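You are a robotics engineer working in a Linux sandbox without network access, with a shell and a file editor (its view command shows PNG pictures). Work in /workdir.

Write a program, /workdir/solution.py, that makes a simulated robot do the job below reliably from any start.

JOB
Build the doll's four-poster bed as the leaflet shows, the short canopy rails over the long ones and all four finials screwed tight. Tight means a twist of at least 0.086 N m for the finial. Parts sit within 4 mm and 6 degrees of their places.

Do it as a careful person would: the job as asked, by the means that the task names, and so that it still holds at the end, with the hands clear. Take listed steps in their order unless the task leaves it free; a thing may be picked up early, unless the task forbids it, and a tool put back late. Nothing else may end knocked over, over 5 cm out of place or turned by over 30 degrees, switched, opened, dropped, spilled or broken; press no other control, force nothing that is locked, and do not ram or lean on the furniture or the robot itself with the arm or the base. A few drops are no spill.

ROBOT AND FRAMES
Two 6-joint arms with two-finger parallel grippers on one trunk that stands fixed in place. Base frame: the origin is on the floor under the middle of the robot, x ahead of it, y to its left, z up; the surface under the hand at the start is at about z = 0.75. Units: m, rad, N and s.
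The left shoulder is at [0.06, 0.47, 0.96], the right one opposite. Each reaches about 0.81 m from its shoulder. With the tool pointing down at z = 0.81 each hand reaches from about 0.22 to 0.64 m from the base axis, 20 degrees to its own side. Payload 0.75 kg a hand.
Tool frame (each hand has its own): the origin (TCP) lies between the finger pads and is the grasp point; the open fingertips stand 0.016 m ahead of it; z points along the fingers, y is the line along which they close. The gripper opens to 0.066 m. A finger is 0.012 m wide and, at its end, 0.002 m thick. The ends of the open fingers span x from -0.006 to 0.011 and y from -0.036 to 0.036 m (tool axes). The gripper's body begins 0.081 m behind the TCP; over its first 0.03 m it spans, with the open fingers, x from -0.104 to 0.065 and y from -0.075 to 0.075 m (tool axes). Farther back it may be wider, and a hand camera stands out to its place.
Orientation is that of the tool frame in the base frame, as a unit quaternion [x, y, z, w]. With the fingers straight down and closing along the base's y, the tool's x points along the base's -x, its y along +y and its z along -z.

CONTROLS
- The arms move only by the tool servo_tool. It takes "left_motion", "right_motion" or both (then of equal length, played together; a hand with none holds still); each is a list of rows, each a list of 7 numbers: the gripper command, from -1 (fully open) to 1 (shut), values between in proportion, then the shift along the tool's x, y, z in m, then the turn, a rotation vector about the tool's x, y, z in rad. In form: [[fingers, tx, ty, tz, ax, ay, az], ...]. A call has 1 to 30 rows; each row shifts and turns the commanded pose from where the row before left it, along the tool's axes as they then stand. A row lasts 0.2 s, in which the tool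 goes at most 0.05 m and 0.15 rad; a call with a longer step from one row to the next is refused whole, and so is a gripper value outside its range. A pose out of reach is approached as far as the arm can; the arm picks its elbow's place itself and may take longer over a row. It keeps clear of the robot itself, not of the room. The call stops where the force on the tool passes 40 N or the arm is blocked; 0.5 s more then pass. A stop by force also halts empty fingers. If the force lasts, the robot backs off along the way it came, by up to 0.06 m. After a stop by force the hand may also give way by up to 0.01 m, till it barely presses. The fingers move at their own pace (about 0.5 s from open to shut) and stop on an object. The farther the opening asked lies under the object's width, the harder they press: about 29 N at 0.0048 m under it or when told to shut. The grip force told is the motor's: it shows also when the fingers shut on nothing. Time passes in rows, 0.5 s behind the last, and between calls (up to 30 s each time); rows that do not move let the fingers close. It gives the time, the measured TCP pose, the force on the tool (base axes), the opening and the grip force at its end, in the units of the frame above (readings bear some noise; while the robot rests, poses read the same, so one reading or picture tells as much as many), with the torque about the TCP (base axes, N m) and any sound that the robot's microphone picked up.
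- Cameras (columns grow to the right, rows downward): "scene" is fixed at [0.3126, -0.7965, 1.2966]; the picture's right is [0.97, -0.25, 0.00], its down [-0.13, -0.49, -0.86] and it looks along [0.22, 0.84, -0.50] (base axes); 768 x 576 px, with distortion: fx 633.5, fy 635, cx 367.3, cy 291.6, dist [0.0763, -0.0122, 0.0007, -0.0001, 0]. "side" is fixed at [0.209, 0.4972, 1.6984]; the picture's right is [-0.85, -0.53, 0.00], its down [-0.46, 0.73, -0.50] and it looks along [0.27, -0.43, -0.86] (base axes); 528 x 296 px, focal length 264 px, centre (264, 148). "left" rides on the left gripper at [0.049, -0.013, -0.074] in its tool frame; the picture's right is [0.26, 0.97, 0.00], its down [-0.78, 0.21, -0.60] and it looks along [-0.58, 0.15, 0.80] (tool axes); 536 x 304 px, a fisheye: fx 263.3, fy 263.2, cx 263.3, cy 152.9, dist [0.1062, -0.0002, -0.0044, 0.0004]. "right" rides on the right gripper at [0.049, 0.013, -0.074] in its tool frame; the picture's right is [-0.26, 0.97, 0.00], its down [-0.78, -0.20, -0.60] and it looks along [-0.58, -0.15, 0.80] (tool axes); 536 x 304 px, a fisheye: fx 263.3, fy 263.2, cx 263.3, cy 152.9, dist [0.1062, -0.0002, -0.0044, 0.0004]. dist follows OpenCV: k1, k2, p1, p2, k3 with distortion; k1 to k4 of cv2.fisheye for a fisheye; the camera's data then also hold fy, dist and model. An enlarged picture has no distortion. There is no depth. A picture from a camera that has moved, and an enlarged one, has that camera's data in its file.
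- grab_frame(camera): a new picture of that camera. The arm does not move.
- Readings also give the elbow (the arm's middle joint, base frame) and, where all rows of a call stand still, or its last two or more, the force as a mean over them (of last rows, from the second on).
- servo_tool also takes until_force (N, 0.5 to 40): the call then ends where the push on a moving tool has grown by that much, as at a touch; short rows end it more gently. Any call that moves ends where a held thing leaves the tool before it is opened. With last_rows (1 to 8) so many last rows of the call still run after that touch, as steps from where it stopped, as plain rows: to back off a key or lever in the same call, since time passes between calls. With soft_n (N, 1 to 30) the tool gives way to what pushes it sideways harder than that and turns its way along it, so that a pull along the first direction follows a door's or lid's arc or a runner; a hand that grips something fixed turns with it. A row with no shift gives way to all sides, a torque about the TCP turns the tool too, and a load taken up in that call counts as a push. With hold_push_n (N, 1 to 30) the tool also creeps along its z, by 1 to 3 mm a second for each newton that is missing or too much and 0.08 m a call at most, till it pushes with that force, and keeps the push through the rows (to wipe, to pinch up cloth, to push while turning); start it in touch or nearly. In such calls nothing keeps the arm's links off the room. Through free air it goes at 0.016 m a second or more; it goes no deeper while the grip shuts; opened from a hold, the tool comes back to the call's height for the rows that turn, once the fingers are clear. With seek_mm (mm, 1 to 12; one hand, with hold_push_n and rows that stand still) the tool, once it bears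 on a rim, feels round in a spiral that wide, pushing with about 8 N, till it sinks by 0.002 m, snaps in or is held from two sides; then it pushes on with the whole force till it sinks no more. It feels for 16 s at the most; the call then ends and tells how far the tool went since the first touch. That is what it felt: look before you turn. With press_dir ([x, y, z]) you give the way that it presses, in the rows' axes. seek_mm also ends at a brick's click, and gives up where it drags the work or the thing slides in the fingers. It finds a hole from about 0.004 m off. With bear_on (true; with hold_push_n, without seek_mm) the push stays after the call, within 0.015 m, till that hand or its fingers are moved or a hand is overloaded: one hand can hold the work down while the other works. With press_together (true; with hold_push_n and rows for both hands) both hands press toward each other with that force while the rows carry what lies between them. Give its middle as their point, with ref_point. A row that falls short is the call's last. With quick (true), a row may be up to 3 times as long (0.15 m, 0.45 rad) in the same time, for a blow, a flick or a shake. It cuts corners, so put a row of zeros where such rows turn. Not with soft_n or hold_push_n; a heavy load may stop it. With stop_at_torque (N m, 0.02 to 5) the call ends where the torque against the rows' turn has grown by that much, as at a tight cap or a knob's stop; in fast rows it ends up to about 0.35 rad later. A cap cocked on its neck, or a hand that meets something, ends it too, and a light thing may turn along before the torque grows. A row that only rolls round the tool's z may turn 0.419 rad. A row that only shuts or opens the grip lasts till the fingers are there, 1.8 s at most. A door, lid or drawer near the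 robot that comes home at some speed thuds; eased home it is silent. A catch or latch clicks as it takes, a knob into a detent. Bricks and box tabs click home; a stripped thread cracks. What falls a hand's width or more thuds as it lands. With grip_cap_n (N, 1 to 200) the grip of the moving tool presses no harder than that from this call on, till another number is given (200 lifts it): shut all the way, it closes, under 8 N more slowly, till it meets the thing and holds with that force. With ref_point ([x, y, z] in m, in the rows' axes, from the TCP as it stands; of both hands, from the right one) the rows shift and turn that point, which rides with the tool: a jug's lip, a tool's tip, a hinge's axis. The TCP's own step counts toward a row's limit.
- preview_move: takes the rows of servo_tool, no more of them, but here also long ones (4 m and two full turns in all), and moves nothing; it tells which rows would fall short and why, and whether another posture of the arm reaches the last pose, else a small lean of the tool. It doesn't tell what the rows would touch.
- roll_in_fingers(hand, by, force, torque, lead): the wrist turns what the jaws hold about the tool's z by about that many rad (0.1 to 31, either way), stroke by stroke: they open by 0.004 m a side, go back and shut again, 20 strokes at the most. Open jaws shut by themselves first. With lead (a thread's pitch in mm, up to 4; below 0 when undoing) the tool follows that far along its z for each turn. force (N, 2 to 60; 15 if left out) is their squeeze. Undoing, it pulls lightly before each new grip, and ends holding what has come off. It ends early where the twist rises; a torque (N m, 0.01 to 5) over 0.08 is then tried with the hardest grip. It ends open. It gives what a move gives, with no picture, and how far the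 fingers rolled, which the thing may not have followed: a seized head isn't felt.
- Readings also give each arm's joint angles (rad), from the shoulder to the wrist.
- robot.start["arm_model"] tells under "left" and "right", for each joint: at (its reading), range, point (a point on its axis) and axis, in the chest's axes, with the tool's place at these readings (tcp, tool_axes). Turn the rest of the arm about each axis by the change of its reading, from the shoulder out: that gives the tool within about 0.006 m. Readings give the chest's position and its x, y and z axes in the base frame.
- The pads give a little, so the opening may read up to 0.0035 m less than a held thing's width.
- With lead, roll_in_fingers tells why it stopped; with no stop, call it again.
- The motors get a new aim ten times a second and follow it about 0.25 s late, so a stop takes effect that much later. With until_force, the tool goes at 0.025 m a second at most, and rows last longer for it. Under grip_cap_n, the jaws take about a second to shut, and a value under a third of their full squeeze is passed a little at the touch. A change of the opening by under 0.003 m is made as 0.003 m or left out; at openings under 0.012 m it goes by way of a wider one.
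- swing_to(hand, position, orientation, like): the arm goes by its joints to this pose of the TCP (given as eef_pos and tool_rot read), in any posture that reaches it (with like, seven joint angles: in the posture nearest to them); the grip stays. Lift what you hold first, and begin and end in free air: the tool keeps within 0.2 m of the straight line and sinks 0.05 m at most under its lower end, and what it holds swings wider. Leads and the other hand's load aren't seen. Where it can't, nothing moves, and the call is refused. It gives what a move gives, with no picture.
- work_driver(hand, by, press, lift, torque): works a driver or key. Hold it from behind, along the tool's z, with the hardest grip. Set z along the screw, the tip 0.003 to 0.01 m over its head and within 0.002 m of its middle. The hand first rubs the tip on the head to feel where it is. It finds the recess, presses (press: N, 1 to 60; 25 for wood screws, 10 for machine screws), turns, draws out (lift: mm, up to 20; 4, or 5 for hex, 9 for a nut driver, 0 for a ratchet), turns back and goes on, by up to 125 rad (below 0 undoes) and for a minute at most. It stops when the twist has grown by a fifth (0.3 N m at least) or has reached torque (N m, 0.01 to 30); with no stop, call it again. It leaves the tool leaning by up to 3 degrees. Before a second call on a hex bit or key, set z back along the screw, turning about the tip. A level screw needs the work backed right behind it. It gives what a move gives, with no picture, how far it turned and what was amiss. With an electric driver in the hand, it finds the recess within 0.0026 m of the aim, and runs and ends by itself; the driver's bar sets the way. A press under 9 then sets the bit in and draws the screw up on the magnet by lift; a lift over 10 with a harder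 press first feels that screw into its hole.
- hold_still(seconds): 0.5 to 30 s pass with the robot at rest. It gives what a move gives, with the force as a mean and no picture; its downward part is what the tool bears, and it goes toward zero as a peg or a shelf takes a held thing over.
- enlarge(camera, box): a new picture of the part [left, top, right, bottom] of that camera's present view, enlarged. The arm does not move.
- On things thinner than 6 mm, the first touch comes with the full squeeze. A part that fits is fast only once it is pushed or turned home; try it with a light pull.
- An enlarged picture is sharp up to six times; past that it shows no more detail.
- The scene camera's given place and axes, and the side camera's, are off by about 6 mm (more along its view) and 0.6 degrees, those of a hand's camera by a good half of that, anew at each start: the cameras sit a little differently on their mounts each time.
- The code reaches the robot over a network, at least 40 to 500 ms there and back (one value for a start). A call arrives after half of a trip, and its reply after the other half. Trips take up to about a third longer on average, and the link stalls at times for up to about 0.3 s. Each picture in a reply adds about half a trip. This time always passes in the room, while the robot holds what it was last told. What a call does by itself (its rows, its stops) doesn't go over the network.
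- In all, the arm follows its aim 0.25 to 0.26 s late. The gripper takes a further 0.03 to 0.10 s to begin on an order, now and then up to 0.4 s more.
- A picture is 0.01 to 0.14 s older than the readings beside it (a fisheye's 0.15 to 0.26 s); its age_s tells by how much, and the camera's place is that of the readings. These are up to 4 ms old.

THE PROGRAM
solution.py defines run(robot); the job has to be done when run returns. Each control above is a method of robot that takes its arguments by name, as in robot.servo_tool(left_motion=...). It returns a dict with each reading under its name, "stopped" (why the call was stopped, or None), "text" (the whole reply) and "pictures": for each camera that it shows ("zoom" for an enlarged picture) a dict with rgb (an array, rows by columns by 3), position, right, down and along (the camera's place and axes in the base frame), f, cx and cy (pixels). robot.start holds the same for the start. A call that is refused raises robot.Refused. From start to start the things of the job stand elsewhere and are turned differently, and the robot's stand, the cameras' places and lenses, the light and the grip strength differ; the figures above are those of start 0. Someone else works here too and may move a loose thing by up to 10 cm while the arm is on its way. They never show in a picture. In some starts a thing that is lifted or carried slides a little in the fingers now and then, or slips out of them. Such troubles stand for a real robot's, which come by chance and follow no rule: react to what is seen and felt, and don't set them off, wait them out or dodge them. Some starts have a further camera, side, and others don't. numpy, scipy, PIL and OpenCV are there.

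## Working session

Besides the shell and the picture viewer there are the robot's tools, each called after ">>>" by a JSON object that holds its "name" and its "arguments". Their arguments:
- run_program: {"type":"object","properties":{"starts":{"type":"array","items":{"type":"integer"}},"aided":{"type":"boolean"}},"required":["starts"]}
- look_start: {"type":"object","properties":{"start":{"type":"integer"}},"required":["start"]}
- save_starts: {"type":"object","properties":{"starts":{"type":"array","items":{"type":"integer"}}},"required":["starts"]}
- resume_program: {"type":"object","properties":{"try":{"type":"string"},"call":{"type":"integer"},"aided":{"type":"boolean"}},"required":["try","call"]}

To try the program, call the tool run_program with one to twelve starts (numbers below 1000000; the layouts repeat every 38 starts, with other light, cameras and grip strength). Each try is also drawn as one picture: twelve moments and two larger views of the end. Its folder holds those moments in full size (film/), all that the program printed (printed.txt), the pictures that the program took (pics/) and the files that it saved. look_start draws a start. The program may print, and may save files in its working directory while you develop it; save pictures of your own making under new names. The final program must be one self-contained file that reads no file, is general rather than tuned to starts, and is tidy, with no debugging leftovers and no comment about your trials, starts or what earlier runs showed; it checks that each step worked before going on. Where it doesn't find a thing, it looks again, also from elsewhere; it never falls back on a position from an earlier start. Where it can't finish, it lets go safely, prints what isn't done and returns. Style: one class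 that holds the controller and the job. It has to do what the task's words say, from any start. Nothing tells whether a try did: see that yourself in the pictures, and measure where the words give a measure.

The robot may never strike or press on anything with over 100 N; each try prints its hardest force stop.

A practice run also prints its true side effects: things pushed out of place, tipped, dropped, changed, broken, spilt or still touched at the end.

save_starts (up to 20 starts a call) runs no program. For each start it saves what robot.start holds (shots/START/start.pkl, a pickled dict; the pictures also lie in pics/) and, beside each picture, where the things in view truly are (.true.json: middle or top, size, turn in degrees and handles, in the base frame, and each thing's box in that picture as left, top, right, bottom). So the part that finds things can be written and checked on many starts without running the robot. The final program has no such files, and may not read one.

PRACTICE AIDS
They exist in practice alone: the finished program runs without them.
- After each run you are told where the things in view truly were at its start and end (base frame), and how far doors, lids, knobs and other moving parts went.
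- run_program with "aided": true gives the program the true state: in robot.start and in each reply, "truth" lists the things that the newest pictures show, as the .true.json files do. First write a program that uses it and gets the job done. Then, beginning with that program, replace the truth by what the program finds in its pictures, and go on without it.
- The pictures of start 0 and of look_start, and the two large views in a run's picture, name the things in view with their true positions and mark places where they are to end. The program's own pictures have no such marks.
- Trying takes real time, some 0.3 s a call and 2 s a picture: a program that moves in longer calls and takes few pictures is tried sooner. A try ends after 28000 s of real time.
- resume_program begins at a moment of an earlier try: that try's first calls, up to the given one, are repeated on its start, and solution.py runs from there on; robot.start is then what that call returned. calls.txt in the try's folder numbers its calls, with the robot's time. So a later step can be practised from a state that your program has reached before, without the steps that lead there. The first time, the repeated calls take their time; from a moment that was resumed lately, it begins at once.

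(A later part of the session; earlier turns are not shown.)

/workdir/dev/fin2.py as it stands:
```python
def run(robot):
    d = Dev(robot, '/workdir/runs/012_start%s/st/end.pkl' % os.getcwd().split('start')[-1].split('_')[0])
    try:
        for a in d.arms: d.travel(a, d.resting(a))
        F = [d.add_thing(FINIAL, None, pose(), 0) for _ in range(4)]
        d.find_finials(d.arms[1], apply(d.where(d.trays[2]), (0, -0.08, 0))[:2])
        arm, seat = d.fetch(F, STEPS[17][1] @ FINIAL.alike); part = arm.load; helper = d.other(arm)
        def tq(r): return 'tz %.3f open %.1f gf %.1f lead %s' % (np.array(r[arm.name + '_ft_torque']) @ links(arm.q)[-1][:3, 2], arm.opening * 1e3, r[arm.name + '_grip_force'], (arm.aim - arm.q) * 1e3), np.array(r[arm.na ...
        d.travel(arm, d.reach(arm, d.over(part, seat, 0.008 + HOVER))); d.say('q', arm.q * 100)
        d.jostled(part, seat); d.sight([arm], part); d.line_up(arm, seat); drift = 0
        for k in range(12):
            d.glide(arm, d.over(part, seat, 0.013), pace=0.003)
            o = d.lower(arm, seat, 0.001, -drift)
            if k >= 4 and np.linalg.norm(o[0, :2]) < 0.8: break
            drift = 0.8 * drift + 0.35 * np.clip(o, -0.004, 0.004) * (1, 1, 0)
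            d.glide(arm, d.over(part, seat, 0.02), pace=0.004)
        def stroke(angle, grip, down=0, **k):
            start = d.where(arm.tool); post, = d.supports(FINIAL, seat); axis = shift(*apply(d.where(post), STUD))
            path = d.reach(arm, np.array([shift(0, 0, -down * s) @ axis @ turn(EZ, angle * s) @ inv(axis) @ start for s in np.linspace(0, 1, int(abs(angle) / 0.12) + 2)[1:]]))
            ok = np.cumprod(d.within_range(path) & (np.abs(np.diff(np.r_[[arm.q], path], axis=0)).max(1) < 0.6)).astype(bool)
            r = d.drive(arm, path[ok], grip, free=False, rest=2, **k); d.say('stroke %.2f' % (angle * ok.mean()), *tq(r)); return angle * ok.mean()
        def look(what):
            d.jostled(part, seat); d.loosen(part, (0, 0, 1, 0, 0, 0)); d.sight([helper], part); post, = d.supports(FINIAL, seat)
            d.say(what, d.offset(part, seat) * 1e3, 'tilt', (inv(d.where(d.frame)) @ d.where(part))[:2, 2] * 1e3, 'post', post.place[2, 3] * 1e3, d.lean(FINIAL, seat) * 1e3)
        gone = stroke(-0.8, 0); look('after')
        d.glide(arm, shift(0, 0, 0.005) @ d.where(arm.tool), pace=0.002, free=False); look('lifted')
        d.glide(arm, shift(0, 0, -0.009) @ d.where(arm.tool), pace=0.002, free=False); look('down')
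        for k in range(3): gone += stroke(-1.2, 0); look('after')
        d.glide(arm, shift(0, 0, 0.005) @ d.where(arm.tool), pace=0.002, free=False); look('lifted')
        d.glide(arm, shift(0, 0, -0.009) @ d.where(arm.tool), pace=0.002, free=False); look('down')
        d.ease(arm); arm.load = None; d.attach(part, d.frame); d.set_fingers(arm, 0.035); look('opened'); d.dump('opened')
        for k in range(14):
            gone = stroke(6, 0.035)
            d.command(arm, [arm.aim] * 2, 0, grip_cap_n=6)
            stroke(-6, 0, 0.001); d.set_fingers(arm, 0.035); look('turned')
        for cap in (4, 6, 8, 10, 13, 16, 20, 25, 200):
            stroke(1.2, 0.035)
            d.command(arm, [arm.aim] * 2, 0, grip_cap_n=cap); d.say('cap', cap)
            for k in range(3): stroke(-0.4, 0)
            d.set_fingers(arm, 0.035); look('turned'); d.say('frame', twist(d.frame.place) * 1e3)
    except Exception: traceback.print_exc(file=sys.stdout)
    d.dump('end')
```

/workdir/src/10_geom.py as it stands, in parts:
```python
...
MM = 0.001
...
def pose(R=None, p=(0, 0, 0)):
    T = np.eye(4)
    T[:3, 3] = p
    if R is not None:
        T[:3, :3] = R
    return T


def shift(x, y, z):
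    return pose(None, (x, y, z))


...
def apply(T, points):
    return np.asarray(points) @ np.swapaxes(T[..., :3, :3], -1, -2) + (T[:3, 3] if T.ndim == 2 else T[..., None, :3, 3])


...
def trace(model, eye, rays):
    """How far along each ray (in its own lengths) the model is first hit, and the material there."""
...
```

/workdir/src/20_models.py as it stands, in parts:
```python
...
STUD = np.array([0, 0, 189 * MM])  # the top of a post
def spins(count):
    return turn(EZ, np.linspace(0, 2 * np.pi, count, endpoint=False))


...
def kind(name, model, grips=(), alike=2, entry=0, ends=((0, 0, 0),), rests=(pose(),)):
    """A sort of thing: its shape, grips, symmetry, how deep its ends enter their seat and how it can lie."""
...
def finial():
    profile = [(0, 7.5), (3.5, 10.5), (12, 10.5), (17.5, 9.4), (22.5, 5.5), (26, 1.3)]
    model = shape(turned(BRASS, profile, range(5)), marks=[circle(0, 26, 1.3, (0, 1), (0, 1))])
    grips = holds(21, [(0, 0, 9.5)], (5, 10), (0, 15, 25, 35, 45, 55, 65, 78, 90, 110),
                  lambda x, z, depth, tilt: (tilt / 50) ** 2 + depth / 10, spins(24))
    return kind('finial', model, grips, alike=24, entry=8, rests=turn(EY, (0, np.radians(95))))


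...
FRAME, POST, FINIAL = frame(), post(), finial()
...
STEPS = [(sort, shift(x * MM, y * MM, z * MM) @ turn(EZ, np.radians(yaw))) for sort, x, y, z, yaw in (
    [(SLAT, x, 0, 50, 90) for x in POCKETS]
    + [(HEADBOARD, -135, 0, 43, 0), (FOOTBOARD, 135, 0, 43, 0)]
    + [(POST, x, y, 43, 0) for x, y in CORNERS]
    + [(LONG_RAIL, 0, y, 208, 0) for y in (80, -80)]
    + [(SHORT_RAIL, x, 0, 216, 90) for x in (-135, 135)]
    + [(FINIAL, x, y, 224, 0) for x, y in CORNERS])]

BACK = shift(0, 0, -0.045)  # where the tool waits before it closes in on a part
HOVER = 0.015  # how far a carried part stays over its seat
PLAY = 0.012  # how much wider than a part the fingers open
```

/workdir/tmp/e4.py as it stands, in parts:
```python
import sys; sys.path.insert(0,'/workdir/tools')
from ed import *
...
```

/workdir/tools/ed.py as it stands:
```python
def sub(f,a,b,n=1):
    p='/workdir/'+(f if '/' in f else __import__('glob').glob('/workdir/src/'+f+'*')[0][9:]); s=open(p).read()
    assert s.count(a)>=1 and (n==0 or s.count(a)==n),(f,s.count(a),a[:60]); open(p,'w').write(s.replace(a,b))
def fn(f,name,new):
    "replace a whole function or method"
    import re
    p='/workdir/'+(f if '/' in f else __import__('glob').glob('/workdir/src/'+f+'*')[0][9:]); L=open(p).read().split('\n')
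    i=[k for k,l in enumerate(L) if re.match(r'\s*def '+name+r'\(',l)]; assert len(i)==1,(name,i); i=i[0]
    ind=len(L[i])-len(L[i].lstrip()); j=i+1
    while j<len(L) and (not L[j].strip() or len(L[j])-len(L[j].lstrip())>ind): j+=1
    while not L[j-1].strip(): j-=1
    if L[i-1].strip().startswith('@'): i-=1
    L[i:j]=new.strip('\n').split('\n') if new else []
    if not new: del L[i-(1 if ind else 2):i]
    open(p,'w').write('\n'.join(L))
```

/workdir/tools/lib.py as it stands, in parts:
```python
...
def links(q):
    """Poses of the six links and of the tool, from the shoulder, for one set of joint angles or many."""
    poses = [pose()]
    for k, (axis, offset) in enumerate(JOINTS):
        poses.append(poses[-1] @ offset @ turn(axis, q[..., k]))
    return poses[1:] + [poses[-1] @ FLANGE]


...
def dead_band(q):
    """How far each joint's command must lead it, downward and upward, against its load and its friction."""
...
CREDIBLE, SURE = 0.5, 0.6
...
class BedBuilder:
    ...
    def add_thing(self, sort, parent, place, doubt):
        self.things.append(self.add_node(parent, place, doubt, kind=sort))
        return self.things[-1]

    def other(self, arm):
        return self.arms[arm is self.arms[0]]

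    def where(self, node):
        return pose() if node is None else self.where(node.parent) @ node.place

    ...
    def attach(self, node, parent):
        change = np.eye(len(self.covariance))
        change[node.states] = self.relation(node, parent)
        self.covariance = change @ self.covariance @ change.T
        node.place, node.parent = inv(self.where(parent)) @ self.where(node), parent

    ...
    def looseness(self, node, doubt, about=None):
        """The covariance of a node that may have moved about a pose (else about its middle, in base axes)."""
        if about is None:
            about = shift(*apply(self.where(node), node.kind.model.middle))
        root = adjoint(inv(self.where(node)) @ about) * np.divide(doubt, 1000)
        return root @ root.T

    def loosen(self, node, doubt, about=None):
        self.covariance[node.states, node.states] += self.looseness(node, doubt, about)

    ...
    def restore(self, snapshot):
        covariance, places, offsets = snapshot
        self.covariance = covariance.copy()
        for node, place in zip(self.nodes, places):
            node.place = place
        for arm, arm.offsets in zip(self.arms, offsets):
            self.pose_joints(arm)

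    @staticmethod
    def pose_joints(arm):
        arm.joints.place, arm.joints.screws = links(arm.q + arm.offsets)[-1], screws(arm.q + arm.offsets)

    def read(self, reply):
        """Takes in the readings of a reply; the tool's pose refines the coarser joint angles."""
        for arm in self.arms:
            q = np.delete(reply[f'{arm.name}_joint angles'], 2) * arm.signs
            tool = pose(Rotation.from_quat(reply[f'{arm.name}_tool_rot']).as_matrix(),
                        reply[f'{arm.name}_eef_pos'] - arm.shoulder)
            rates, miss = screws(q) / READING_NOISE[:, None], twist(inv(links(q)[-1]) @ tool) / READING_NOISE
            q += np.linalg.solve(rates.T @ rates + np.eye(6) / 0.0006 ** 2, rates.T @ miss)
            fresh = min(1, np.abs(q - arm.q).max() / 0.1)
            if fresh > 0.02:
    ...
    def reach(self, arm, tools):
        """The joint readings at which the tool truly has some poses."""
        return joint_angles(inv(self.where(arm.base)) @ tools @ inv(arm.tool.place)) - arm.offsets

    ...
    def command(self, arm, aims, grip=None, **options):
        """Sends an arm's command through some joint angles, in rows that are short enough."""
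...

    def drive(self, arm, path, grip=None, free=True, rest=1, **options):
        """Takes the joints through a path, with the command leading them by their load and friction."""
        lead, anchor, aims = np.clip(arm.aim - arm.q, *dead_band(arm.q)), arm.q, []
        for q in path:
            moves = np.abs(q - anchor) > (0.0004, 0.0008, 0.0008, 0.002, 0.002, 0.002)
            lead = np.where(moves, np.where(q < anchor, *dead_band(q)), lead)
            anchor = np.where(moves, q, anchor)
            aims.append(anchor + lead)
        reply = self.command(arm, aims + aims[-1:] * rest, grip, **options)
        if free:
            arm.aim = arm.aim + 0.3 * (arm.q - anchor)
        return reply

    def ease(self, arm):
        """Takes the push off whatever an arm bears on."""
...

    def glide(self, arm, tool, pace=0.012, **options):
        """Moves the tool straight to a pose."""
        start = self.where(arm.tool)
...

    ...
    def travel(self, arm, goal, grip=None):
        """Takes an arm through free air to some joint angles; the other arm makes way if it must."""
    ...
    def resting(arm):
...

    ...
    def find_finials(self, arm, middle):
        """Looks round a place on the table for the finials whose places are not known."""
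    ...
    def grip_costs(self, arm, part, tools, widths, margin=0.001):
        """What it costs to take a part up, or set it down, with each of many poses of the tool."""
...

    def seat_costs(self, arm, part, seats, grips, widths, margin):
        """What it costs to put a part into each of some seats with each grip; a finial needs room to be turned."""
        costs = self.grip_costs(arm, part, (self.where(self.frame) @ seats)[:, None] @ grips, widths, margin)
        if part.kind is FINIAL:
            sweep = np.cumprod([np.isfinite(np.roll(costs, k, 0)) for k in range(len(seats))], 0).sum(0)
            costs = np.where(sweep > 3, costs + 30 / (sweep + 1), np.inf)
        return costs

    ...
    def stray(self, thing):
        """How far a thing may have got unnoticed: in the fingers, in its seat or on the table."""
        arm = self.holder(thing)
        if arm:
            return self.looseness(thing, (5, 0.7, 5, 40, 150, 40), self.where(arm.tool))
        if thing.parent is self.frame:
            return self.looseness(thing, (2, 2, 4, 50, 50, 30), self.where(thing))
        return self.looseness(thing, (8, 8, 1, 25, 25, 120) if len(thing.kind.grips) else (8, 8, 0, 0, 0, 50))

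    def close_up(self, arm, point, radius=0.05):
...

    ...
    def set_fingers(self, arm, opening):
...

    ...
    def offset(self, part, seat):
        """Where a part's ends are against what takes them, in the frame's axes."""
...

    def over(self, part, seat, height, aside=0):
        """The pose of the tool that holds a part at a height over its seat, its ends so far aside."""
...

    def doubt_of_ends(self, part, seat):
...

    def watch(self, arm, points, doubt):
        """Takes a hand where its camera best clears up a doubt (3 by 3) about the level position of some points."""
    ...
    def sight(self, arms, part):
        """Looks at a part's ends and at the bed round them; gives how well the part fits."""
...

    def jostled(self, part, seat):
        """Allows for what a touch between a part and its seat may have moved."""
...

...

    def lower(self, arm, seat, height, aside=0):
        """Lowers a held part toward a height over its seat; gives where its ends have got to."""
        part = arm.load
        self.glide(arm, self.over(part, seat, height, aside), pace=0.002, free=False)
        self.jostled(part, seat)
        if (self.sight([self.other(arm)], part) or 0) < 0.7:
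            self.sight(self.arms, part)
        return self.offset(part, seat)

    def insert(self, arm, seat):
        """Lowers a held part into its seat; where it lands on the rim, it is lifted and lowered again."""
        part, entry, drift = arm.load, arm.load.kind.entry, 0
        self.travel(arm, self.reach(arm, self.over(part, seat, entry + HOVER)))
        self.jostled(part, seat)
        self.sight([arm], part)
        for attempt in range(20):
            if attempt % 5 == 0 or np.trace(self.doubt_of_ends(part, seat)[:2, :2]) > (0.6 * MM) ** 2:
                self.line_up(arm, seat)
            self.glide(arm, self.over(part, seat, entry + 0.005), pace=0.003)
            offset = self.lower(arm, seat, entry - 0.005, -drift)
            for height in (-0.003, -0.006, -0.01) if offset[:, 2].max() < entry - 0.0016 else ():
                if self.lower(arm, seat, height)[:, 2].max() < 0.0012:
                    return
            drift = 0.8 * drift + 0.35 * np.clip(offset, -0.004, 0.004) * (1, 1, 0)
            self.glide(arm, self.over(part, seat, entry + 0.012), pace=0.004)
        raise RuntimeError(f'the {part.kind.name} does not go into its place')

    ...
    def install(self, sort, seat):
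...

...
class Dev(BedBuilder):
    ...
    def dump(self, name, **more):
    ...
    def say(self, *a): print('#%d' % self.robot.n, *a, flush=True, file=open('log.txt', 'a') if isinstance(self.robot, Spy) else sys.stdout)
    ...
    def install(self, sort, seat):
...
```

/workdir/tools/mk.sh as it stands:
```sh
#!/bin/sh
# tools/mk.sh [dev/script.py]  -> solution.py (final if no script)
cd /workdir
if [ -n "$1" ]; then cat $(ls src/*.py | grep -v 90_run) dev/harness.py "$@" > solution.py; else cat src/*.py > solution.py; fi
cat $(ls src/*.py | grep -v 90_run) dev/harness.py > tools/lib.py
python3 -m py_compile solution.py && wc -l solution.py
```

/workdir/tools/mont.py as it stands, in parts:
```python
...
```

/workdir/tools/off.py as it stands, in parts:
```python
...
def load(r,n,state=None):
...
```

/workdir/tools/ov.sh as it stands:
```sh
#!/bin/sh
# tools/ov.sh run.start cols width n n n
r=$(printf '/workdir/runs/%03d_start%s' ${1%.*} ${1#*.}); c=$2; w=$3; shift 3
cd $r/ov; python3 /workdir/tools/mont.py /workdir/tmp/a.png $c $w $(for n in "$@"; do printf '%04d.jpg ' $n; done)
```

```bash
cd /workdir; cat runs/014_start0/log.txt | grep -v -E "trk (frame|long|short)" | sed 's/  */ /g' | cut -c1-190; ls runs/014_start0/ov | tr '\n' ' '
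```

```text
#7 see r finial 31 n72 q0.88 s1.2 [ -1.1 0.6 -0.7 -82.3 -56.9 -4.6]
#9 see r finial 30 n54 q0.98 s1.9 [ -2.2 -0.3 1.7 101.1 79.2 10. ]
#11 see r finial 29 n57 q0.84 s1.1 [-0.3 0.1 -1.4 35.7 26.8 3.5]
#13 see r finial 28 n72 q0.92 s1.1 [ -1.7 0.4 -0.4 -15.7 9. -8.6]
#13 pick right 28 (0,0,20 t0 w21)
#15 trk finial 28 q0.90 r15:70/0.90 h1 [-0.2 0.4 0.3 -0.5 -3.8 0. ]
#18 clasp right opening 18.8 of 21.0
#20 trk finial 28 q0.98 r20:37/0.98 h1 [ 0.1 -0.1 0.3 10.8 -1.9 1.6]
#21 q [ 81.6 67.7 69.5 2.4 174.7 -250.8]
#22 trk finial 28 q0.91 r22:40/0.91 h1 [-0.1 -0.3 0.2 -3.2 3.6 -0.2]
#26 trk post 24 q0.78 l25:71/0.78 h5 [0.2 0.2 0.1 2.2 1.7 0.2] 0.60 0.78 0.77 0.75 0.76
#26 trk finial 28 q0.92 l25:38/0.94 r26:42/0.90 h1 [ 0.1 0.2 -0.3 2.1 -0.4 0.5]
#29 LOST frame 9 q0.48 r29:103/0.48 h5 [ 0. -0. 0. 0. 0. 0.] 0.48 0.48 0.48 0.48 0.48
#29 trk post 24 q0.81 l28:47/0.81 h1 [-0.1 0. 0.3 -0.3 -2.2 -0.1]
#29 trk finial 28 q0.86 l28:29/0.84 r29:41/0.88 h1 [ 0. 0. 0. -0.5 1. 0.2]
#32 trk post 24 q0.86 l32:58/0.86 h3 [-0.1 0.6 -0.8 -3.5 5. 0. ] 0.67 0.81 0.86
#32 trk finial 28 q0.87 l32:27/0.87 h2 [ 0.3 1. -0.4 26.2 -8.9 0.3] 0.77 0.87
#32 lower 1 [ 0.2 -0.1 12.7] -> [ 2.2 -0.3 5.3] sd [21.3 43.9 29.7] aside [0.]
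#36 trk post 24 q0.91 l36:55/0.91 h1 [-0.6 -1.2 -1.7 12.5 0.3 0. ]
#36 trk finial 28 q0.87 l36:28/0.87 h1 [-0.1 -0.2 0. 11.3 -3.7 -0. ]
#36 lower 1 [ 0.3 0.8 12.3] -> [-1.9 1. 5.6] sd [13.9 27.8 20.5] aside [-0.8 0.1 -0. ]
#40 trk post 24 q0.88 l40:52/0.88 h1 [-0.3 -0.5 -0.4 3.3 -0.5 0. ]
#40 trk finial 28 q0.86 l40:28/0.86 h1 [-0. -0. 0.1 4.2 -1.5 -0. ]
#40 lower 1 [-0.6 -0.7 13. ] -> [-1.5 0.6 5.5] sd [12.9 24.8 18.3] aside [ 0.1 -0.3 -0. ]
#44 trk post 24 q0.86 l44:51/0.86 h2 [ 0. -1.1 0. 7.7 -2.2 -0. ] 0.25 0.86
#44 trk finial 28 q0.85 l44:28/0.85 h1 [ 0. 0. 0. 2.9 -1.1 -0. ]
#44 lower 1 [-0.4 0.3 13.3] -> [-1.4 0.5 5.3] sd [13.6 25.6 18.5] aside [ 0.6 -0.4 -0. ]
#48 trk post 24 q0.97 l48:52/0.97 h3 [ 0.2 -2.3 -1.4 12.2 -15.3 -0. ] 0.26 0.76 0.97
#48 trk finial 28 q0.89 l48:27/0.89 h1 [-0. -0. -0.1 3.5 -1.3 0. ]
#48 lower 1 [ 0.2 -0. 12.4] -> [-3. 1.5 5.5] sd [24.3 49.2 32.5] aside [ 0.9 -0.5 -0. ]
#49 stroke -0.80 tz -0.038 open 18.8 gf 28.9 lead [ 0.5 0.3 -9.1 -4.5 1.9 6.9] [-14.9 -14.8 -7.8] [ 50. -15. 6.]
#50 trk post 24 q0.87 l50:56/0.87 h1 [ 0.5 0.5 0.7 -4.9 3.1 -0. ]
#50 trk finial 28 q0.99 l50:14/0.99 h1 [ 0. -0.1 0.3 0.3 -0.3 0.3]
#50 after [[-1.2 1.2 7.9]] tilt [ 8. -4.5] post 39.76725462077314 [[ 5.3 -0.5 0. ]]
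#52 trk post 24 q0.79 l52:58/0.79 h3 [ 0.2 -0.3 2.5 0.8 -1.6 -0. ] 0.72 0.79 0.83
#52 trk finial 28 q0.99 l52:13/0.99 h1 [ 0. 0.1 0.2 1.8 0.1 -0.1]
#52 lifted [[-1.8 1.7 13.9]] tilt [ 4.9 -1.1] post 42.28443934375833 [[ 5.8 -0.5 0. ]]
#54 trk post 24 q0.98 l54:53/0.98 h1 [-0.1 -0.2 -0.1 1.1 0.8 0. ]
#54 trk finial 28 q1.00 l54:14/1.00 h1 [-0. -0. -0.3 1.4 0.1 0. ]
#54 down [[-2.5 1.8 8.1]] tilt [ 6.3 -1.2] post 42.22622418249619 [[ 6.1 -0.4 0. ]]
#55 stroke -1.20 tz -0.052 open 18.8 gf 29.1 lead [-6.3 -5.3 -0.8 0.9 -3. 5.8] [-14.5 -14.8 -7. ] [22. -4. 5.]
#56 trk post 24 q0.87 l56:62/0.87 h1 [ 0. 0.2 0.1 -2.5 -0.5 0. ]
#56 trk finial 28 q0.84 l56:35/0.84 h1 [-0.2 -0. 0.8 7.7 3.8 -1. ]
#56 after [[-0.7 1.1 10.6]] tilt [10.5 -1.4] post 42.33978938414703 [[ 5.7 -0.4 0. ]]
#57 TEXT stops so far: 1
#57 TEXT stopped in row 7 (right hand): the arm was blocked (hand on the other arm); the commanded pose is now the measured one
0005.jpg 0007.jpg 0009.jpg 0011.jpg 0013.jpg 0015.jpg 0020.jpg 0022.jpg 0025.jpg 0026.jpg 0028.jpg 0029.jpg 0032.jpg 0036.jpg 0040.jpg 0044.jpg 0048.jpg 0050.jpg 0052.jpg 0054.jpg 0056.jpg 
```

```bash
cd /workdir && tools/ov.sh 14.0 4 500 20 25 26 28 29 32 36 48 50 52 54 56
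```

```text
(no output)
```

View /workdir/tmp/a.png

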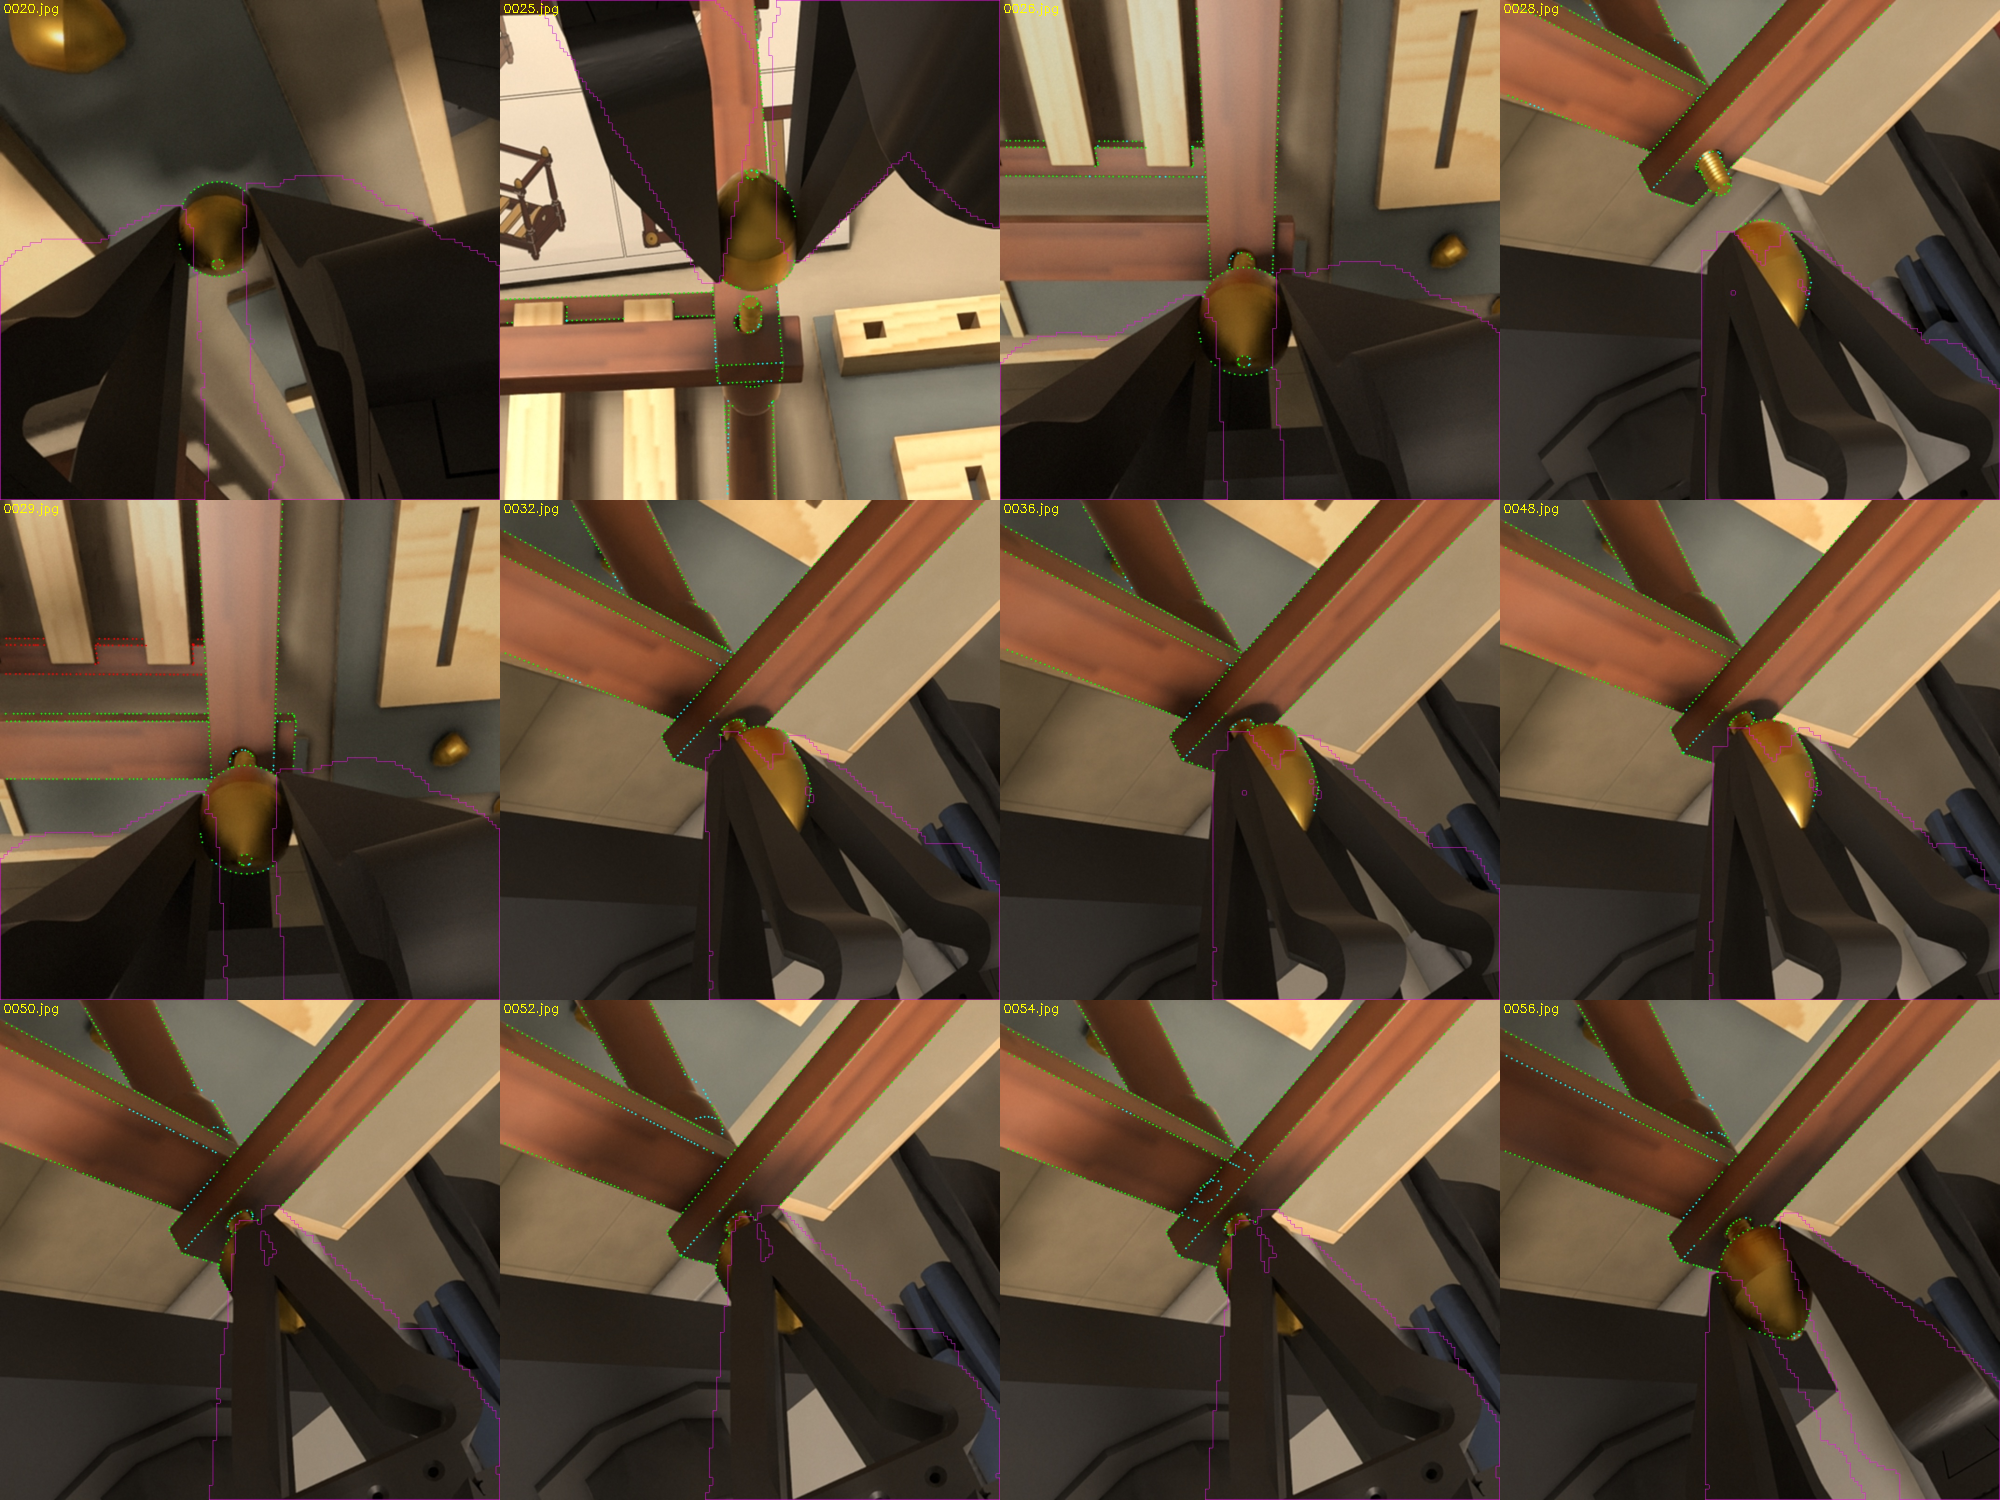

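```bash
cd /workdir && cat > tmp/e5.py <<'EOF'
import sys; sys.path.insert(0,'/workdir/tools')
from ed import *
sub('75','''        if thing.parent is self.frame:
            return self.looseness(thing, (2, 2, 4, 50, 50, 30), self.where(thing))
''','''        if thing.parent is self.frame:
            sways = thing.place[2, 3] > STUD[2]
            return self.looseness(thing, (6, 6, 0.7, 15, 7, 30) if sways else (0.5, 0.5, 0.5, 40, 40, 20), self.where(thing))
''')
fn('76','line_up','''
    def line_up(self, arm, seat, wanted):
        """Gauges a held part against its seat, from further sides till it is as sure as wanted; gives its offset."""
        part = arm.load
        for look in range(3):
            if (self.sight([self.other(arm), arm], part) or 1) < CREDIBLE:
                raise RuntimeError(f'the {part.kind.name} does not show in the fingers')
            doubt = self.doubt_of_ends(part, seat)
            if look == 2 or np.trace(doubt) < wanted ** 2:
                return self.offset(part, seat)
            ends = apply(self.where(part), part.kind.ends)
            ends[:, 2] = (self.where(self.frame) @ seat)[2, 3] + part.kind.entry + 0.006
            self.watch(self.other(arm), ends, doubt)
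''')
fn('76','lower','''
    def lower(self, arm, seat, height, aside=0):
        """Lowers a held part toward a height over its seat; gives where its ends have got to."""
        self.glide(arm, self.over(arm.load, seat, height, aside), pace=0.002, free=False)
        self.jostled(arm.load, seat)
        return self.line_up(arm, seat, 0.9 * MM)
''')
sub('76','''        self.sight([arm], part)
        for attempt in range(20):
            if attempt % 5 == 0 or np.trace(self.doubt_of_ends(part, seat)[:2, :2]) > (0.6 * MM) ** 2:
                self.line_up(arm, seat)
''','''        for attempt in range(20):
            if attempt % 5 == 0:
                self.line_up(arm, seat, 0.4 * MM / (1 + attempt))
''')
sub('dev/fin2.py',"d.jostled(part, seat); d.sight([arm], part); d.line_up(arm, seat); drift = 0","d.jostled(part, seat); d.line_up(arm, seat, 0.0004); drift = 0")
s=open('/workdir/dev/fin2.py').read()
s=s.replace("if k >= 4 and np.linalg.norm(o[0, :2]) < 0.8: break","if np.linalg.norm(o[0, :2]) < 0.001: break")
i=s.index("        def look(what)")
s=s[:i]+'''        def look(what):
            T = d.robot.grab_frame(camera='scene')['truth']; f = [t for t in T if t['name'] == 'finial'][0]
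            p = min((t for t in T if t['name'] == 'bedpost'), key=lambda t: np.linalg.norm(np.subtract(t['centre'], f['centre'])))
            d.say(what, {k: v for k, v in f.items() if k in ('centre', 'yaw', 'tilt')}, p['centre'], p['yaw'], [t['yaw'] for t in T if 'frame' in t['name']], 'tool z %.1f q5 %.2f' % (d.where(arm.tool)[2, 3] * 1e3, arm.q[5]))
        up = lambda h: d.glide(arm, shift(0, 0, h) @ d.where(arm.tool), pace=0.002, free=False)
        d.travel(helper, d.resting(helper)); look('set')
        d.ease(arm); d.set_fingers(arm, 0.03); d.robot.hold_still(seconds=2); look('opened'); d.close_up(arm, d.where(arm.tool)[:3, 3])
        d.set_fingers(arm, 0); up(0.007); look('lifted')
        for k in range(4):
            up(-0.011); look('down'); stroke(-0.7, 0); up(0.007); look('turned and lifted'); up(-0.008); stroke(0.9 if k else 0.7, 0); up(0.007); look('undone and lifted'); stroke(-1.4, 0)
        up(-0.011); stroke(-1, 0)
        d.ease(arm); arm.load = None; d.attach(part, d.frame); d.set_fingers(arm, 0.035); look('opened'); d.dump('opened')
        for k in range(10):
            gone = stroke(6, 0.035)
            d.command(arm, [arm.aim] * 2, 0, grip_cap_n=4)
            stroke(-6, 0, 0.001); d.set_fingers(arm, 0.035); look('turned')
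        for cap in (4, 6, 8, 10, 13, 16, 20, 25, 200):
            stroke(1.2, 0.035)
            d.command(arm, [arm.aim] * 2, 0, grip_cap_n=cap); d.say('cap', cap)
            for k in range(3): stroke(-0.4, 0)
            d.set_fingers(arm, 0.035); look('turned')
    except Exception: traceback.print_exc(file=sys.stdout)
    d.dump('end')
'''
s=s.replace("axis = shift(*apply(d.where(post), STUD))","axis = shift(*apply(d.where(post), STUD)); start = shift(*(axis[:2, 3] - (start @ held)[:2, 3]), 0) @ start").replace("        def stroke(","        held = part.place\n        def stroke(")
open('/workdir/dev/fin2.py','w').write(s)
EOF
python3 tmp/e5.py && tools/mk.sh dev/fin2.py
```

```text
1673 solution.py
```

>>> {"name": "resume_program", "arguments": {"try": "012_start0", "call": 654, "aided": true}}

```text
start 0: the program ran to its end; ended at 1371 s after 117 calls; force stops 0; side effects: dollbed finial0 is still touched; picture: runs/015_start0/film.png
truly, at the start (base frame, m): doll bed frame middle [0.512, 0.051, 0.78], turned -94.0 degrees; bed slat middle [0.326, 0.361, 0.771], turned -94.0 degrees; bed slat middle [0.384, 0.357, 0.771], turned -94.0 degrees; bed slat middle [0.442, 0.353, 0.771], turned -94.0 degrees; bed slat middle [0.5, 0.349, 0.771], turned -94.0 degrees; doll bed headboard middle [0.45, -0.21, 0.811], turned -90.0 degrees; doll bed footboard middle [0.45, -0.3, 0.793], turned -90.0 degrees; bedpost middle [0.585, -0.171, 0.853], turned -90.0 degrees; bedpost middle [0.585, -0.227, 0.853], turned -90.0 degrees; bedpost middle [0.585, -0.283, 0.853], turned -90.0 degrees; bedpost middle [0.585, -0.339, 0.853], turned -90.0 degrees; long canopy rail middle [0.305, 0.044, 0.77], turned -94.0 degrees; short canopy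 rail middle [0.556, 0.345, 0.77], turned -94.0 degrees; long canopy rail middle [0.356, 0.04, 0.77], turned -94.0 degrees; short canopy rail middle [0.61, 0.341, 0.77], turned -94.0 degrees; finial middle [0.335, -0.171, 0.771], turned -90.0 degrees
truly, at the end (base frame, m): doll bed frame middle [0.517, 0.049, 0.78], turned -94.0 degrees; bed slat middle [0.515, 0.02, 0.805], turned 176.0 degrees; bed slat middle [0.524, 0.135, 0.805], turned -4.0 degrees; bed slat middle [0.519, 0.078, 0.805], turned -4.0 degrees; bed slat middle [0.511, -0.037, 0.805], turned -4.0 degrees; doll bed headboard middle [0.528, 0.183, 0.845], turned 86.0 degrees; doll bed footboard middle [0.507, -0.086, 0.827], turned -94.0 degrees; bedpost middle [0.427, -0.08, 0.888], turned -7.0 degrees; bedpost middle [0.587, -0.091, 0.887], turned -94.0 degrees; bedpost middle [0.448, 0.189, 0.888], turned -94.0 degrees; bedpost middle [0.607, 0.177, 0.887], turned -4.0 degrees; long canopy rail middle [0.438, 0.054, 0.962], turned -94.0 degrees; short canopy rail middle [0.527, 0.182, 0.97], turned -4.0 degrees; long canopy rail middle [0.598, 0.043, 0.962], turned -94.0 degrees; short canopy rail middle [0.507, -0.086, 0.97], turned 176.0 degrees; finial middle [0.427, -0.081, 0.989], turned -158.0 degrees
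  #117 STOPPED stopped in row 13 (right hand): the held thing left the tool; the commanded pose is now the measured one
Traceback (most recent call last):
  File "solution.py", line 1666, in run
    stroke(-6, 0, 0.001); d.set_fingers(arm, 0.035); look('turned')
    ~~~~~~^^^^^^^^^^^^^^
  File "solution.py", line 1650, in stroke
    r = d.drive(arm, path[ok], grip, free=False, rest=2, **k); d.say('stroke %.2f' % (angle * ok.mean()), *tq(r)); return angle * ok.mean()
  File "solution.py", line 1016, in drive
    reply = self.command(arm, aims + aims[-1:] * rest, grip, **options)
  File "solution.py", line 1004, in command
    raise RuntimeError(f'the {arm.name} arm fell short: {reply["stopped"] or "out of reach"}')
RuntimeError: the right arm fell short: stopped in row 13 (right hand): the held thing left the tool; the commanded pose is now the measured one
```

```bash
cd /workdir; cat runs/015_start0/log.txt | grep -v -E "trk |see " | sed "s/  */ /g; s/'centre': //; s/'//g" | cut -c1-170
```

```text
#13 pick right 28 (0,0,20 t0 w21)
#18 clasp right opening 19.0 of 21.0
#21 q [ 81.4 71.1 63.4 3. 178. -225.1]
#32 lower 1 [-0.3 0.2 11.8] -> [1. 0.6 5.4] sd [2.3 3.8 2.9] aside [0.]
#37 lower 1 [ 0.5 0.3 15.7] -> [0.9 0.3 5.5] sd [2.1 3.2 2.6] aside [-0.3 -0.2 -0. ]
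#39 TEXT taken
#39 set {[0.427, -0.079, 0.993], yaw: 19.0, tilt: 0} [0.427, -0.079, 0.888] -5.0 [-94.0] tool z 998.2 q5 -2.24
#43 TEXT taken
#43 opened {[0.427, -0.079, 0.993], yaw: 19.0, tilt: 0} [0.427, -0.079, 0.887] -5.0 [-94.0] tool z 998.1 q5 -2.24
#47 TEXT taken
#47 lifted {[0.428, -0.079, 0.998], yaw: 19.0, tilt: 0} [0.428, -0.079, 0.893] -5.0 [-94.0] tool z 1002.9 q5 -2.24
#49 TEXT taken
#49 down {[0.428, -0.08, 0.993], yaw: 19.0, tilt: 0} [0.428, -0.079, 0.887] -5.0 [-94.0] tool z 997.7 q5 -2.24
#50 stroke -0.70 tz -0.029 open 18.8 gf 29.1 lead [ 1. -1. -14.2 2.7 5.4 3.4] [-14.4 -16.7 -6.3] [1. 1. 3.]
#52 TEXT taken
#52 turned and lifted {[0.426, -0.079, 0.998], yaw: -21.0, tilt: 0} [0.427, -0.079, 0.893] -7.0 [-94.0] tool z 1002.9 q5 -1.53
#54 stroke 0.70 tz 0.015 open 18.8 gf 28.9 lead [ 0.9 -41.4 -2. 2.4 -2.6 -5.2] [15.6 15.4 6.5] [-58. 24. -1.]
#56 TEXT taken
#56 undone and lifted {[0.427, -0.08, 0.998], yaw: 18.0, tilt: 0} [0.427, -0.08, 0.893] -4.0 [-94.0] tool z 1003.0 q5 -2.24
#57 stroke -1.40 tz -0.050 open 18.8 gf 28.7 lead [ 1.7 3. -23.1 -0.6 10.8 4.9] [-8.1 -9.5 -2.8] [-4. 13. 5.]
#59 TEXT taken
#59 down {[0.424, -0.079, 0.993], yaw: -62.0, tilt: 1} [0.426, -0.079, 0.888] -7.0 [-94.0] tool z 997.6 q5 -0.83
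#60 stroke -0.70 tz -0.052 open 18.8 gf 28.4 lead [ -4. 10.7 -36. -3.1 20.6 7. ] [-15.9 -15.1 -8.3] [42. -7. 6.]
#62 TEXT taken
#62 turned and lifted {[0.424, -0.079, 0.994], yaw: -102.0, tilt: 1} [0.426, -0.08, 0.889] -6.0 [-94.0] tool z 998.9 q5 -0.14
#64 stroke 0.90 tz 0.081 open 18.8 gf 28.6 lead [ -3.2 -39.3 -6.5 2.8 0.2 -5. ] [15.7 17.8 6.4] [-41. 45. -8.]
#66 TEXT taken
#66 undone and lifted {[0.425, -0.08, 0.999], yaw: -51.0, tilt: 1} [0.426, -0.08, 0.894] -2.0 [-94.0] tool z 1004.3 q5 -1.04
#67 stroke -1.40 tz -0.027 open 18.8 gf 29.1 lead [ -2.3 -1.1 -15.5 -1.9 5.9 8.2] [-17.2 -17.3 -9.5] [ 19. -27. 3.]
#69 TEXT taken
#69 down {[0.424, -0.079, 0.993], yaw: -131.0, tilt: 1} [0.426, -0.079, 0.888] -6.0 [-94.0] tool z 997.4 q5 0.35
#70 stroke -0.70 tz -0.004 open 18.8 gf 28.7 lead [ -3.5 -0.6 -12.9 1.2 4.5 8. ] [-17.4 -16.3 -7.6] [ 43. -34. 0.]
#72 TEXT taken
#72 turned and lifted {[0.425, -0.078, 0.999], yaw: -170.0, tilt: 1} [0.426, -0.079, 0.894] -6.0 [-94.0] tool z 1003.7 q5 1.04
#74 stroke 0.90 tz 0.032 open 18.8 gf 28.7 lead [ 2.1 -35.6 -15.2 -0.2 3.3 -4.7] [ 2.8 2.4 -4.3] [ 29. -11. -3.]
#76 TEXT taken
#76 undone and lifted {[0.423, -0.08, 0.999], yaw: -119.0, tilt: 1} [0.426, -0.08, 0.894] -3.0 [-94.0] tool z 1003.9 q5 0.14
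#77 stroke -1.40 tz 0.003 open 18.8 gf 28.4 lead [ -2.6 -43.5 -14.2 -0.1 12.6 11.5] [21. 21.6 4. ] [ 18. -26. -1.]
#79 TEXT taken
#79 down {[0.424, -0.079, 0.992], yaw: 161.0, tilt: 1} [0.426, -0.079, 0.888] -7.0 [-94.0] tool z 997.1 q5 1.53
#80 stroke -0.70 tz -0.034 open 18.8 gf 29.1 lead [ -3.2 -36.6 -13. 1.7 5.8 3.8] [18.7 19.3 6.2] [-15. 6. 4.]
#82 TEXT taken
#82 turned and lifted {[0.426, -0.08, 0.998], yaw: 121.0, tilt: 1} [0.427, -0.08, 0.893] -7.0 [-94.0] tool z 1002.6 q5 2.22
#84 stroke 0.90 tz 0.045 open 18.6 gf 28.6 lead [ 3.1 12.9 -38.7 -0.3 17.5 -5.1] [-11.2 -12.1 -4.4] [ 5. -15. -5.]
#86 TEXT taken
#86 undone and lifted {[0.424, -0.08, 0.996], yaw: 173.0, tilt: 1} [0.426, -0.08, 0.891] -3.0 [-94.0] tool z 1000.3 q5 1.33
#87 stroke -1.40 tz -0.047 open 18.8 gf 29.3 lead [ 2.2 -38.2 -9.2 3.9 0.7 2.8] [20.1 18.3 5.1] [-8. 5. 5.]
#89 stroke -0.11 tz -0.044 open 18.8 gf 29.5 lead [ 3.2 12. -36.7 2.4 15.2 3.5] [-10.3 -10.9 -3.9] [-13. -9. 4.]
#92 TEXT taken
#92 opened {[0.427, -0.08, 0.992], yaw: 86.0, tilt: 0} [0.427, -0.08, 0.887] -6.0 [-94.0] tool z 996.7 q5 2.84
#94 stroke 5.76 tz 0.010 open 34.7 gf 0.1 lead [ -3. -35.2 -10.5 2.4 -0.1 -7.1] [ 5.8 6.8 -2.2] [ 15. -26. -2.]
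#97 stroke -5.76 tz -0.060 open 19.3 gf 2.7 lead [ 4.9 -31.5 -25. -4. 10.7 6.4] [17.4 18.2 4.6] [-23. 19. 7.]
#99 TEXT taken
#99 turned {[0.427, -0.08, 0.991], yaw: 133.0, tilt: 0} [0.427, -0.08, 0.887] -6.0 [-94.0] tool z 995.3 q5 2.83
#101 stroke 5.76 tz 0.011 open 35.3 gf 0.0 lead [ -2.8 -30.2 -15.2 0.4 1. -6.9] [ 7.9 8. -0.3] [12. 1. -1.]
#104 stroke -5.76 tz -0.047 open 19.5 gf 2.2 lead [ 2.1 -40.4 -4.3 -1.1 -4.9 2.9] [19. 17.8 4.2] [-16. 26. 6.]
#106 TEXT taken
#106 turned {[0.427, -0.08, 0.99], yaw: 178.0, tilt: 0} [0.427, -0.08, 0.887] -6.0 [-94.0] tool z 998.9 q5 2.84
#108 stroke 5.76 tz 0.024 open 35.4 gf 0.1 lead [ -1.1 -30.9 -12. -0.3 3. -3.3] [16.8 18.5 6.6] [-24. 12. -2.]
#111 stroke -5.76 tz -0.026 open 20.2 gf 2.8 lead [ 4.8 -28.9 -19.3 -2.1 3.1 6.1] [13.7 14.6 2.1] [7. 7. 3.]
#113 TEXT taken
#113 turned {[0.427, -0.08, 0.989], yaw: -140.0, tilt: 0} [0.427, -0.08, 0.887] -7.0 [-94.0] tool z 1002.5 q5 2.84
#115 stroke 5.76 tz 0.025 open 35.1 gf 0.0 lead [ -2.6 -31.9 -2.3 -0.9 -7.8 -6.7] [ 7.2 7.2 -1.4] [ 24. -14. -3.]
#117 TEXT stopped in row 13 (right hand): the held thing left the tool; the commanded pose is now the measured one
```

```bash
cd /workdir && cat > tmp/e6.py <<'EOF'
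import sys; sys.path.insert(0,'/workdir/tools')
from ed import *
sub('20',"alike=24, entry=8,","alike=24, entry=2.3,")
sub('20',"(FINIAL, x, y, 224, 0)","(FINIAL, x, y, 229.7, 0)")
sub('20',"PLAY = 0.012","CANOPY = 0.224  # the height of the short rails' tops, where the finials end up\nPITCH = 0.001\nSQUEEZE = 10  # N; the pads slip on a tight finial before its thread suffers\nPLAY = 0.012")
sub('70','''            sweep = np.cumprod([np.isfinite(np.roll(costs, k, 0)) for k in range(len(seats))], 0).sum(0)
''','''            sweep = self.sweeps(costs)
''')
sub('70','''    def seat_costs(''','''    @staticmethod
    def sweeps(costs):
        """For costs in anticlockwise order round a circle, how many in a row are finite from each on, going clockwise."""
        return np.cumprod([np.isfinite(np.roll(costs, k, 0)) for k in range(len(costs))], 0).sum(0)

    def seat_costs(''')
sub('50','''        lead, anchor, aims = np.clip(arm.aim - arm.q, *dead_band(arm.q)), arm.q, []
''','''        lead, anchor, aims = np.clip(arm.aim - arm.q, *dead_band(arm.q)), arm.q, [arm.aim] * wait
''')
sub('50',"free=True, rest=1,","free=True, wait=0, rest=1,")
open('/workdir/src/77_screwing.py','w').write('''
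    # ------------------------------------------------------------ screwing finials

    def widest_stroke(self, finial):
        """The arm that can best turn a finial, and the poses of its tool, from the finial, through one stroke."""
        turns, chosen, strokes = spins(48), np.abs(FINIAL.grips[:, 1, 1]) > 0.99, []
        seats = self.where(self.frame) @ shift(*finial.place[:2, 3], CANOPY) @ turns
        for arm in self.arms:
            sweeps = self.sweeps(self.grip_costs(arm, finial, seats[:, None] @ FINIAL.grips[chosen], FINIAL.widths[0]))
            costs = FINIAL.costs[chosen] + 100 / (sweeps + 0.1)
            first, k = np.unravel_index(costs.argmin(), costs.shape)
            strokes.append((costs.min(), arm, turns[first - np.arange(sweeps[first, k])] @ FINIAL.grips[chosen][k]))
        _, arm, stroke = min(strokes, key=lambda entry: entry[0])
        if len(stroke) < 4:
            raise RuntimeError('no hand has room to turn the finial')
        return arm, stroke

    def tighten(self, finial):
        arm, stroke = self.widest_stroke(finial)
        opening, advance = FINIAL.widths[0] + PLAY, PITCH * (len(stroke) - 2) / 48

        def tools():
            return self.where(self.frame) @ shift(*finial.place[:3, 3]) @ stroke

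        self.travel(self.other(arm), self.resting(self.other(arm)))
        self.travel(arm, self.reach(arm, tools()[0] @ BACK), opening)
        self.sight([arm], finial)
        self.glide(arm, tools()[0], pace=0.008)
        self.say('stroke', arm.name, len(stroke), np.degrees(np.arccos(-stroke[0][2, 2])), self.reach(arm, tools())[[0, -1]].ravel() * 100)
        caps = [4] * int(0.0068 / advance) + [4, 4, 6, 6, 8, 8, 10, 10, 13, 13, 16, 16, 20, 20, 25, 200]
        for k, cap in enumerate(caps):
            if k == len(caps) - 16: stroke = stroke[:12]
            r = self.drive(arm, self.reach(arm, tools()), 0, free=False, wait=1, rest=2, grip_cap_n=cap)
            t = 'cap %d tz %.3f open %.1f gf %.1f' % (cap, np.array(r[arm.name + '_ft_torque']) @ links(arm.q)[-1][:3, 2], arm.opening * 1e3, r[arm.name + '_grip_force'])
            miss = (self.where(arm.tool) - tools()[-1])[:3, 3] * 1e3
            self.drive(arm, self.reach(arm, tools())[::-1], opening, wait=1, grip_cap_n=200)
            finial.place = shift(0, 0, max(-advance, CANOPY - finial.place[2, 3])) @ finial.place
            self.loosen(finial, (1, 1, 0.3 * advance / MM, 5, 5, 0))
            self.sight([arm], finial)
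            T = self.robot.truth
            self.say(t, miss, (finial.place[:3, 3]) * 1e3, [(t['centre'], t['yaw']) for t in T if t['name'] in ('finial', 'doll bed frame')])
        self.glide(arm, self.where(arm.tool) @ BACK)
''')
sub('80','''        self.sight(self.arms, part)
''','''        self.sight(self.arms, part)
        if sort is FINIAL:
            self.tighten(part)
''')
EOF
python3 tmp/e6.py && cat > dev/fin3.py <<'EOF'
def run(robot):
    import json
    cfg = json.load(open('/workdir/dev/cfg.json'))
    d = Dev(robot, '/workdir/runs/012_start%s/st/end.pkl' % os.getcwd().split('start')[-1].split('_')[0])
    try:
        for a in d.arms: d.travel(a, d.resting(a))
        F = [d.add_thing(FINIAL, None, pose(), 0) for _ in range(4)]
        d.find_finials(d.arms[1], apply(d.where(d.trays[2]), (0, -0.08, 0))[:2])
        for k in cfg['steps']:
            d.dump('step%02d' % k); d.say('=== STEP', k, STEPS[k][0].name, time.strftime('%X'))
            d.install(*STEPS[k])
    except Exception: traceback.print_exc(file=sys.stdout)
    d.dump('end')
EOF
echo '{"steps":[16,17]}' > dev/cfg.json; tools/mk.sh dev/fin3.py
```

```text
1693 solution.py
```

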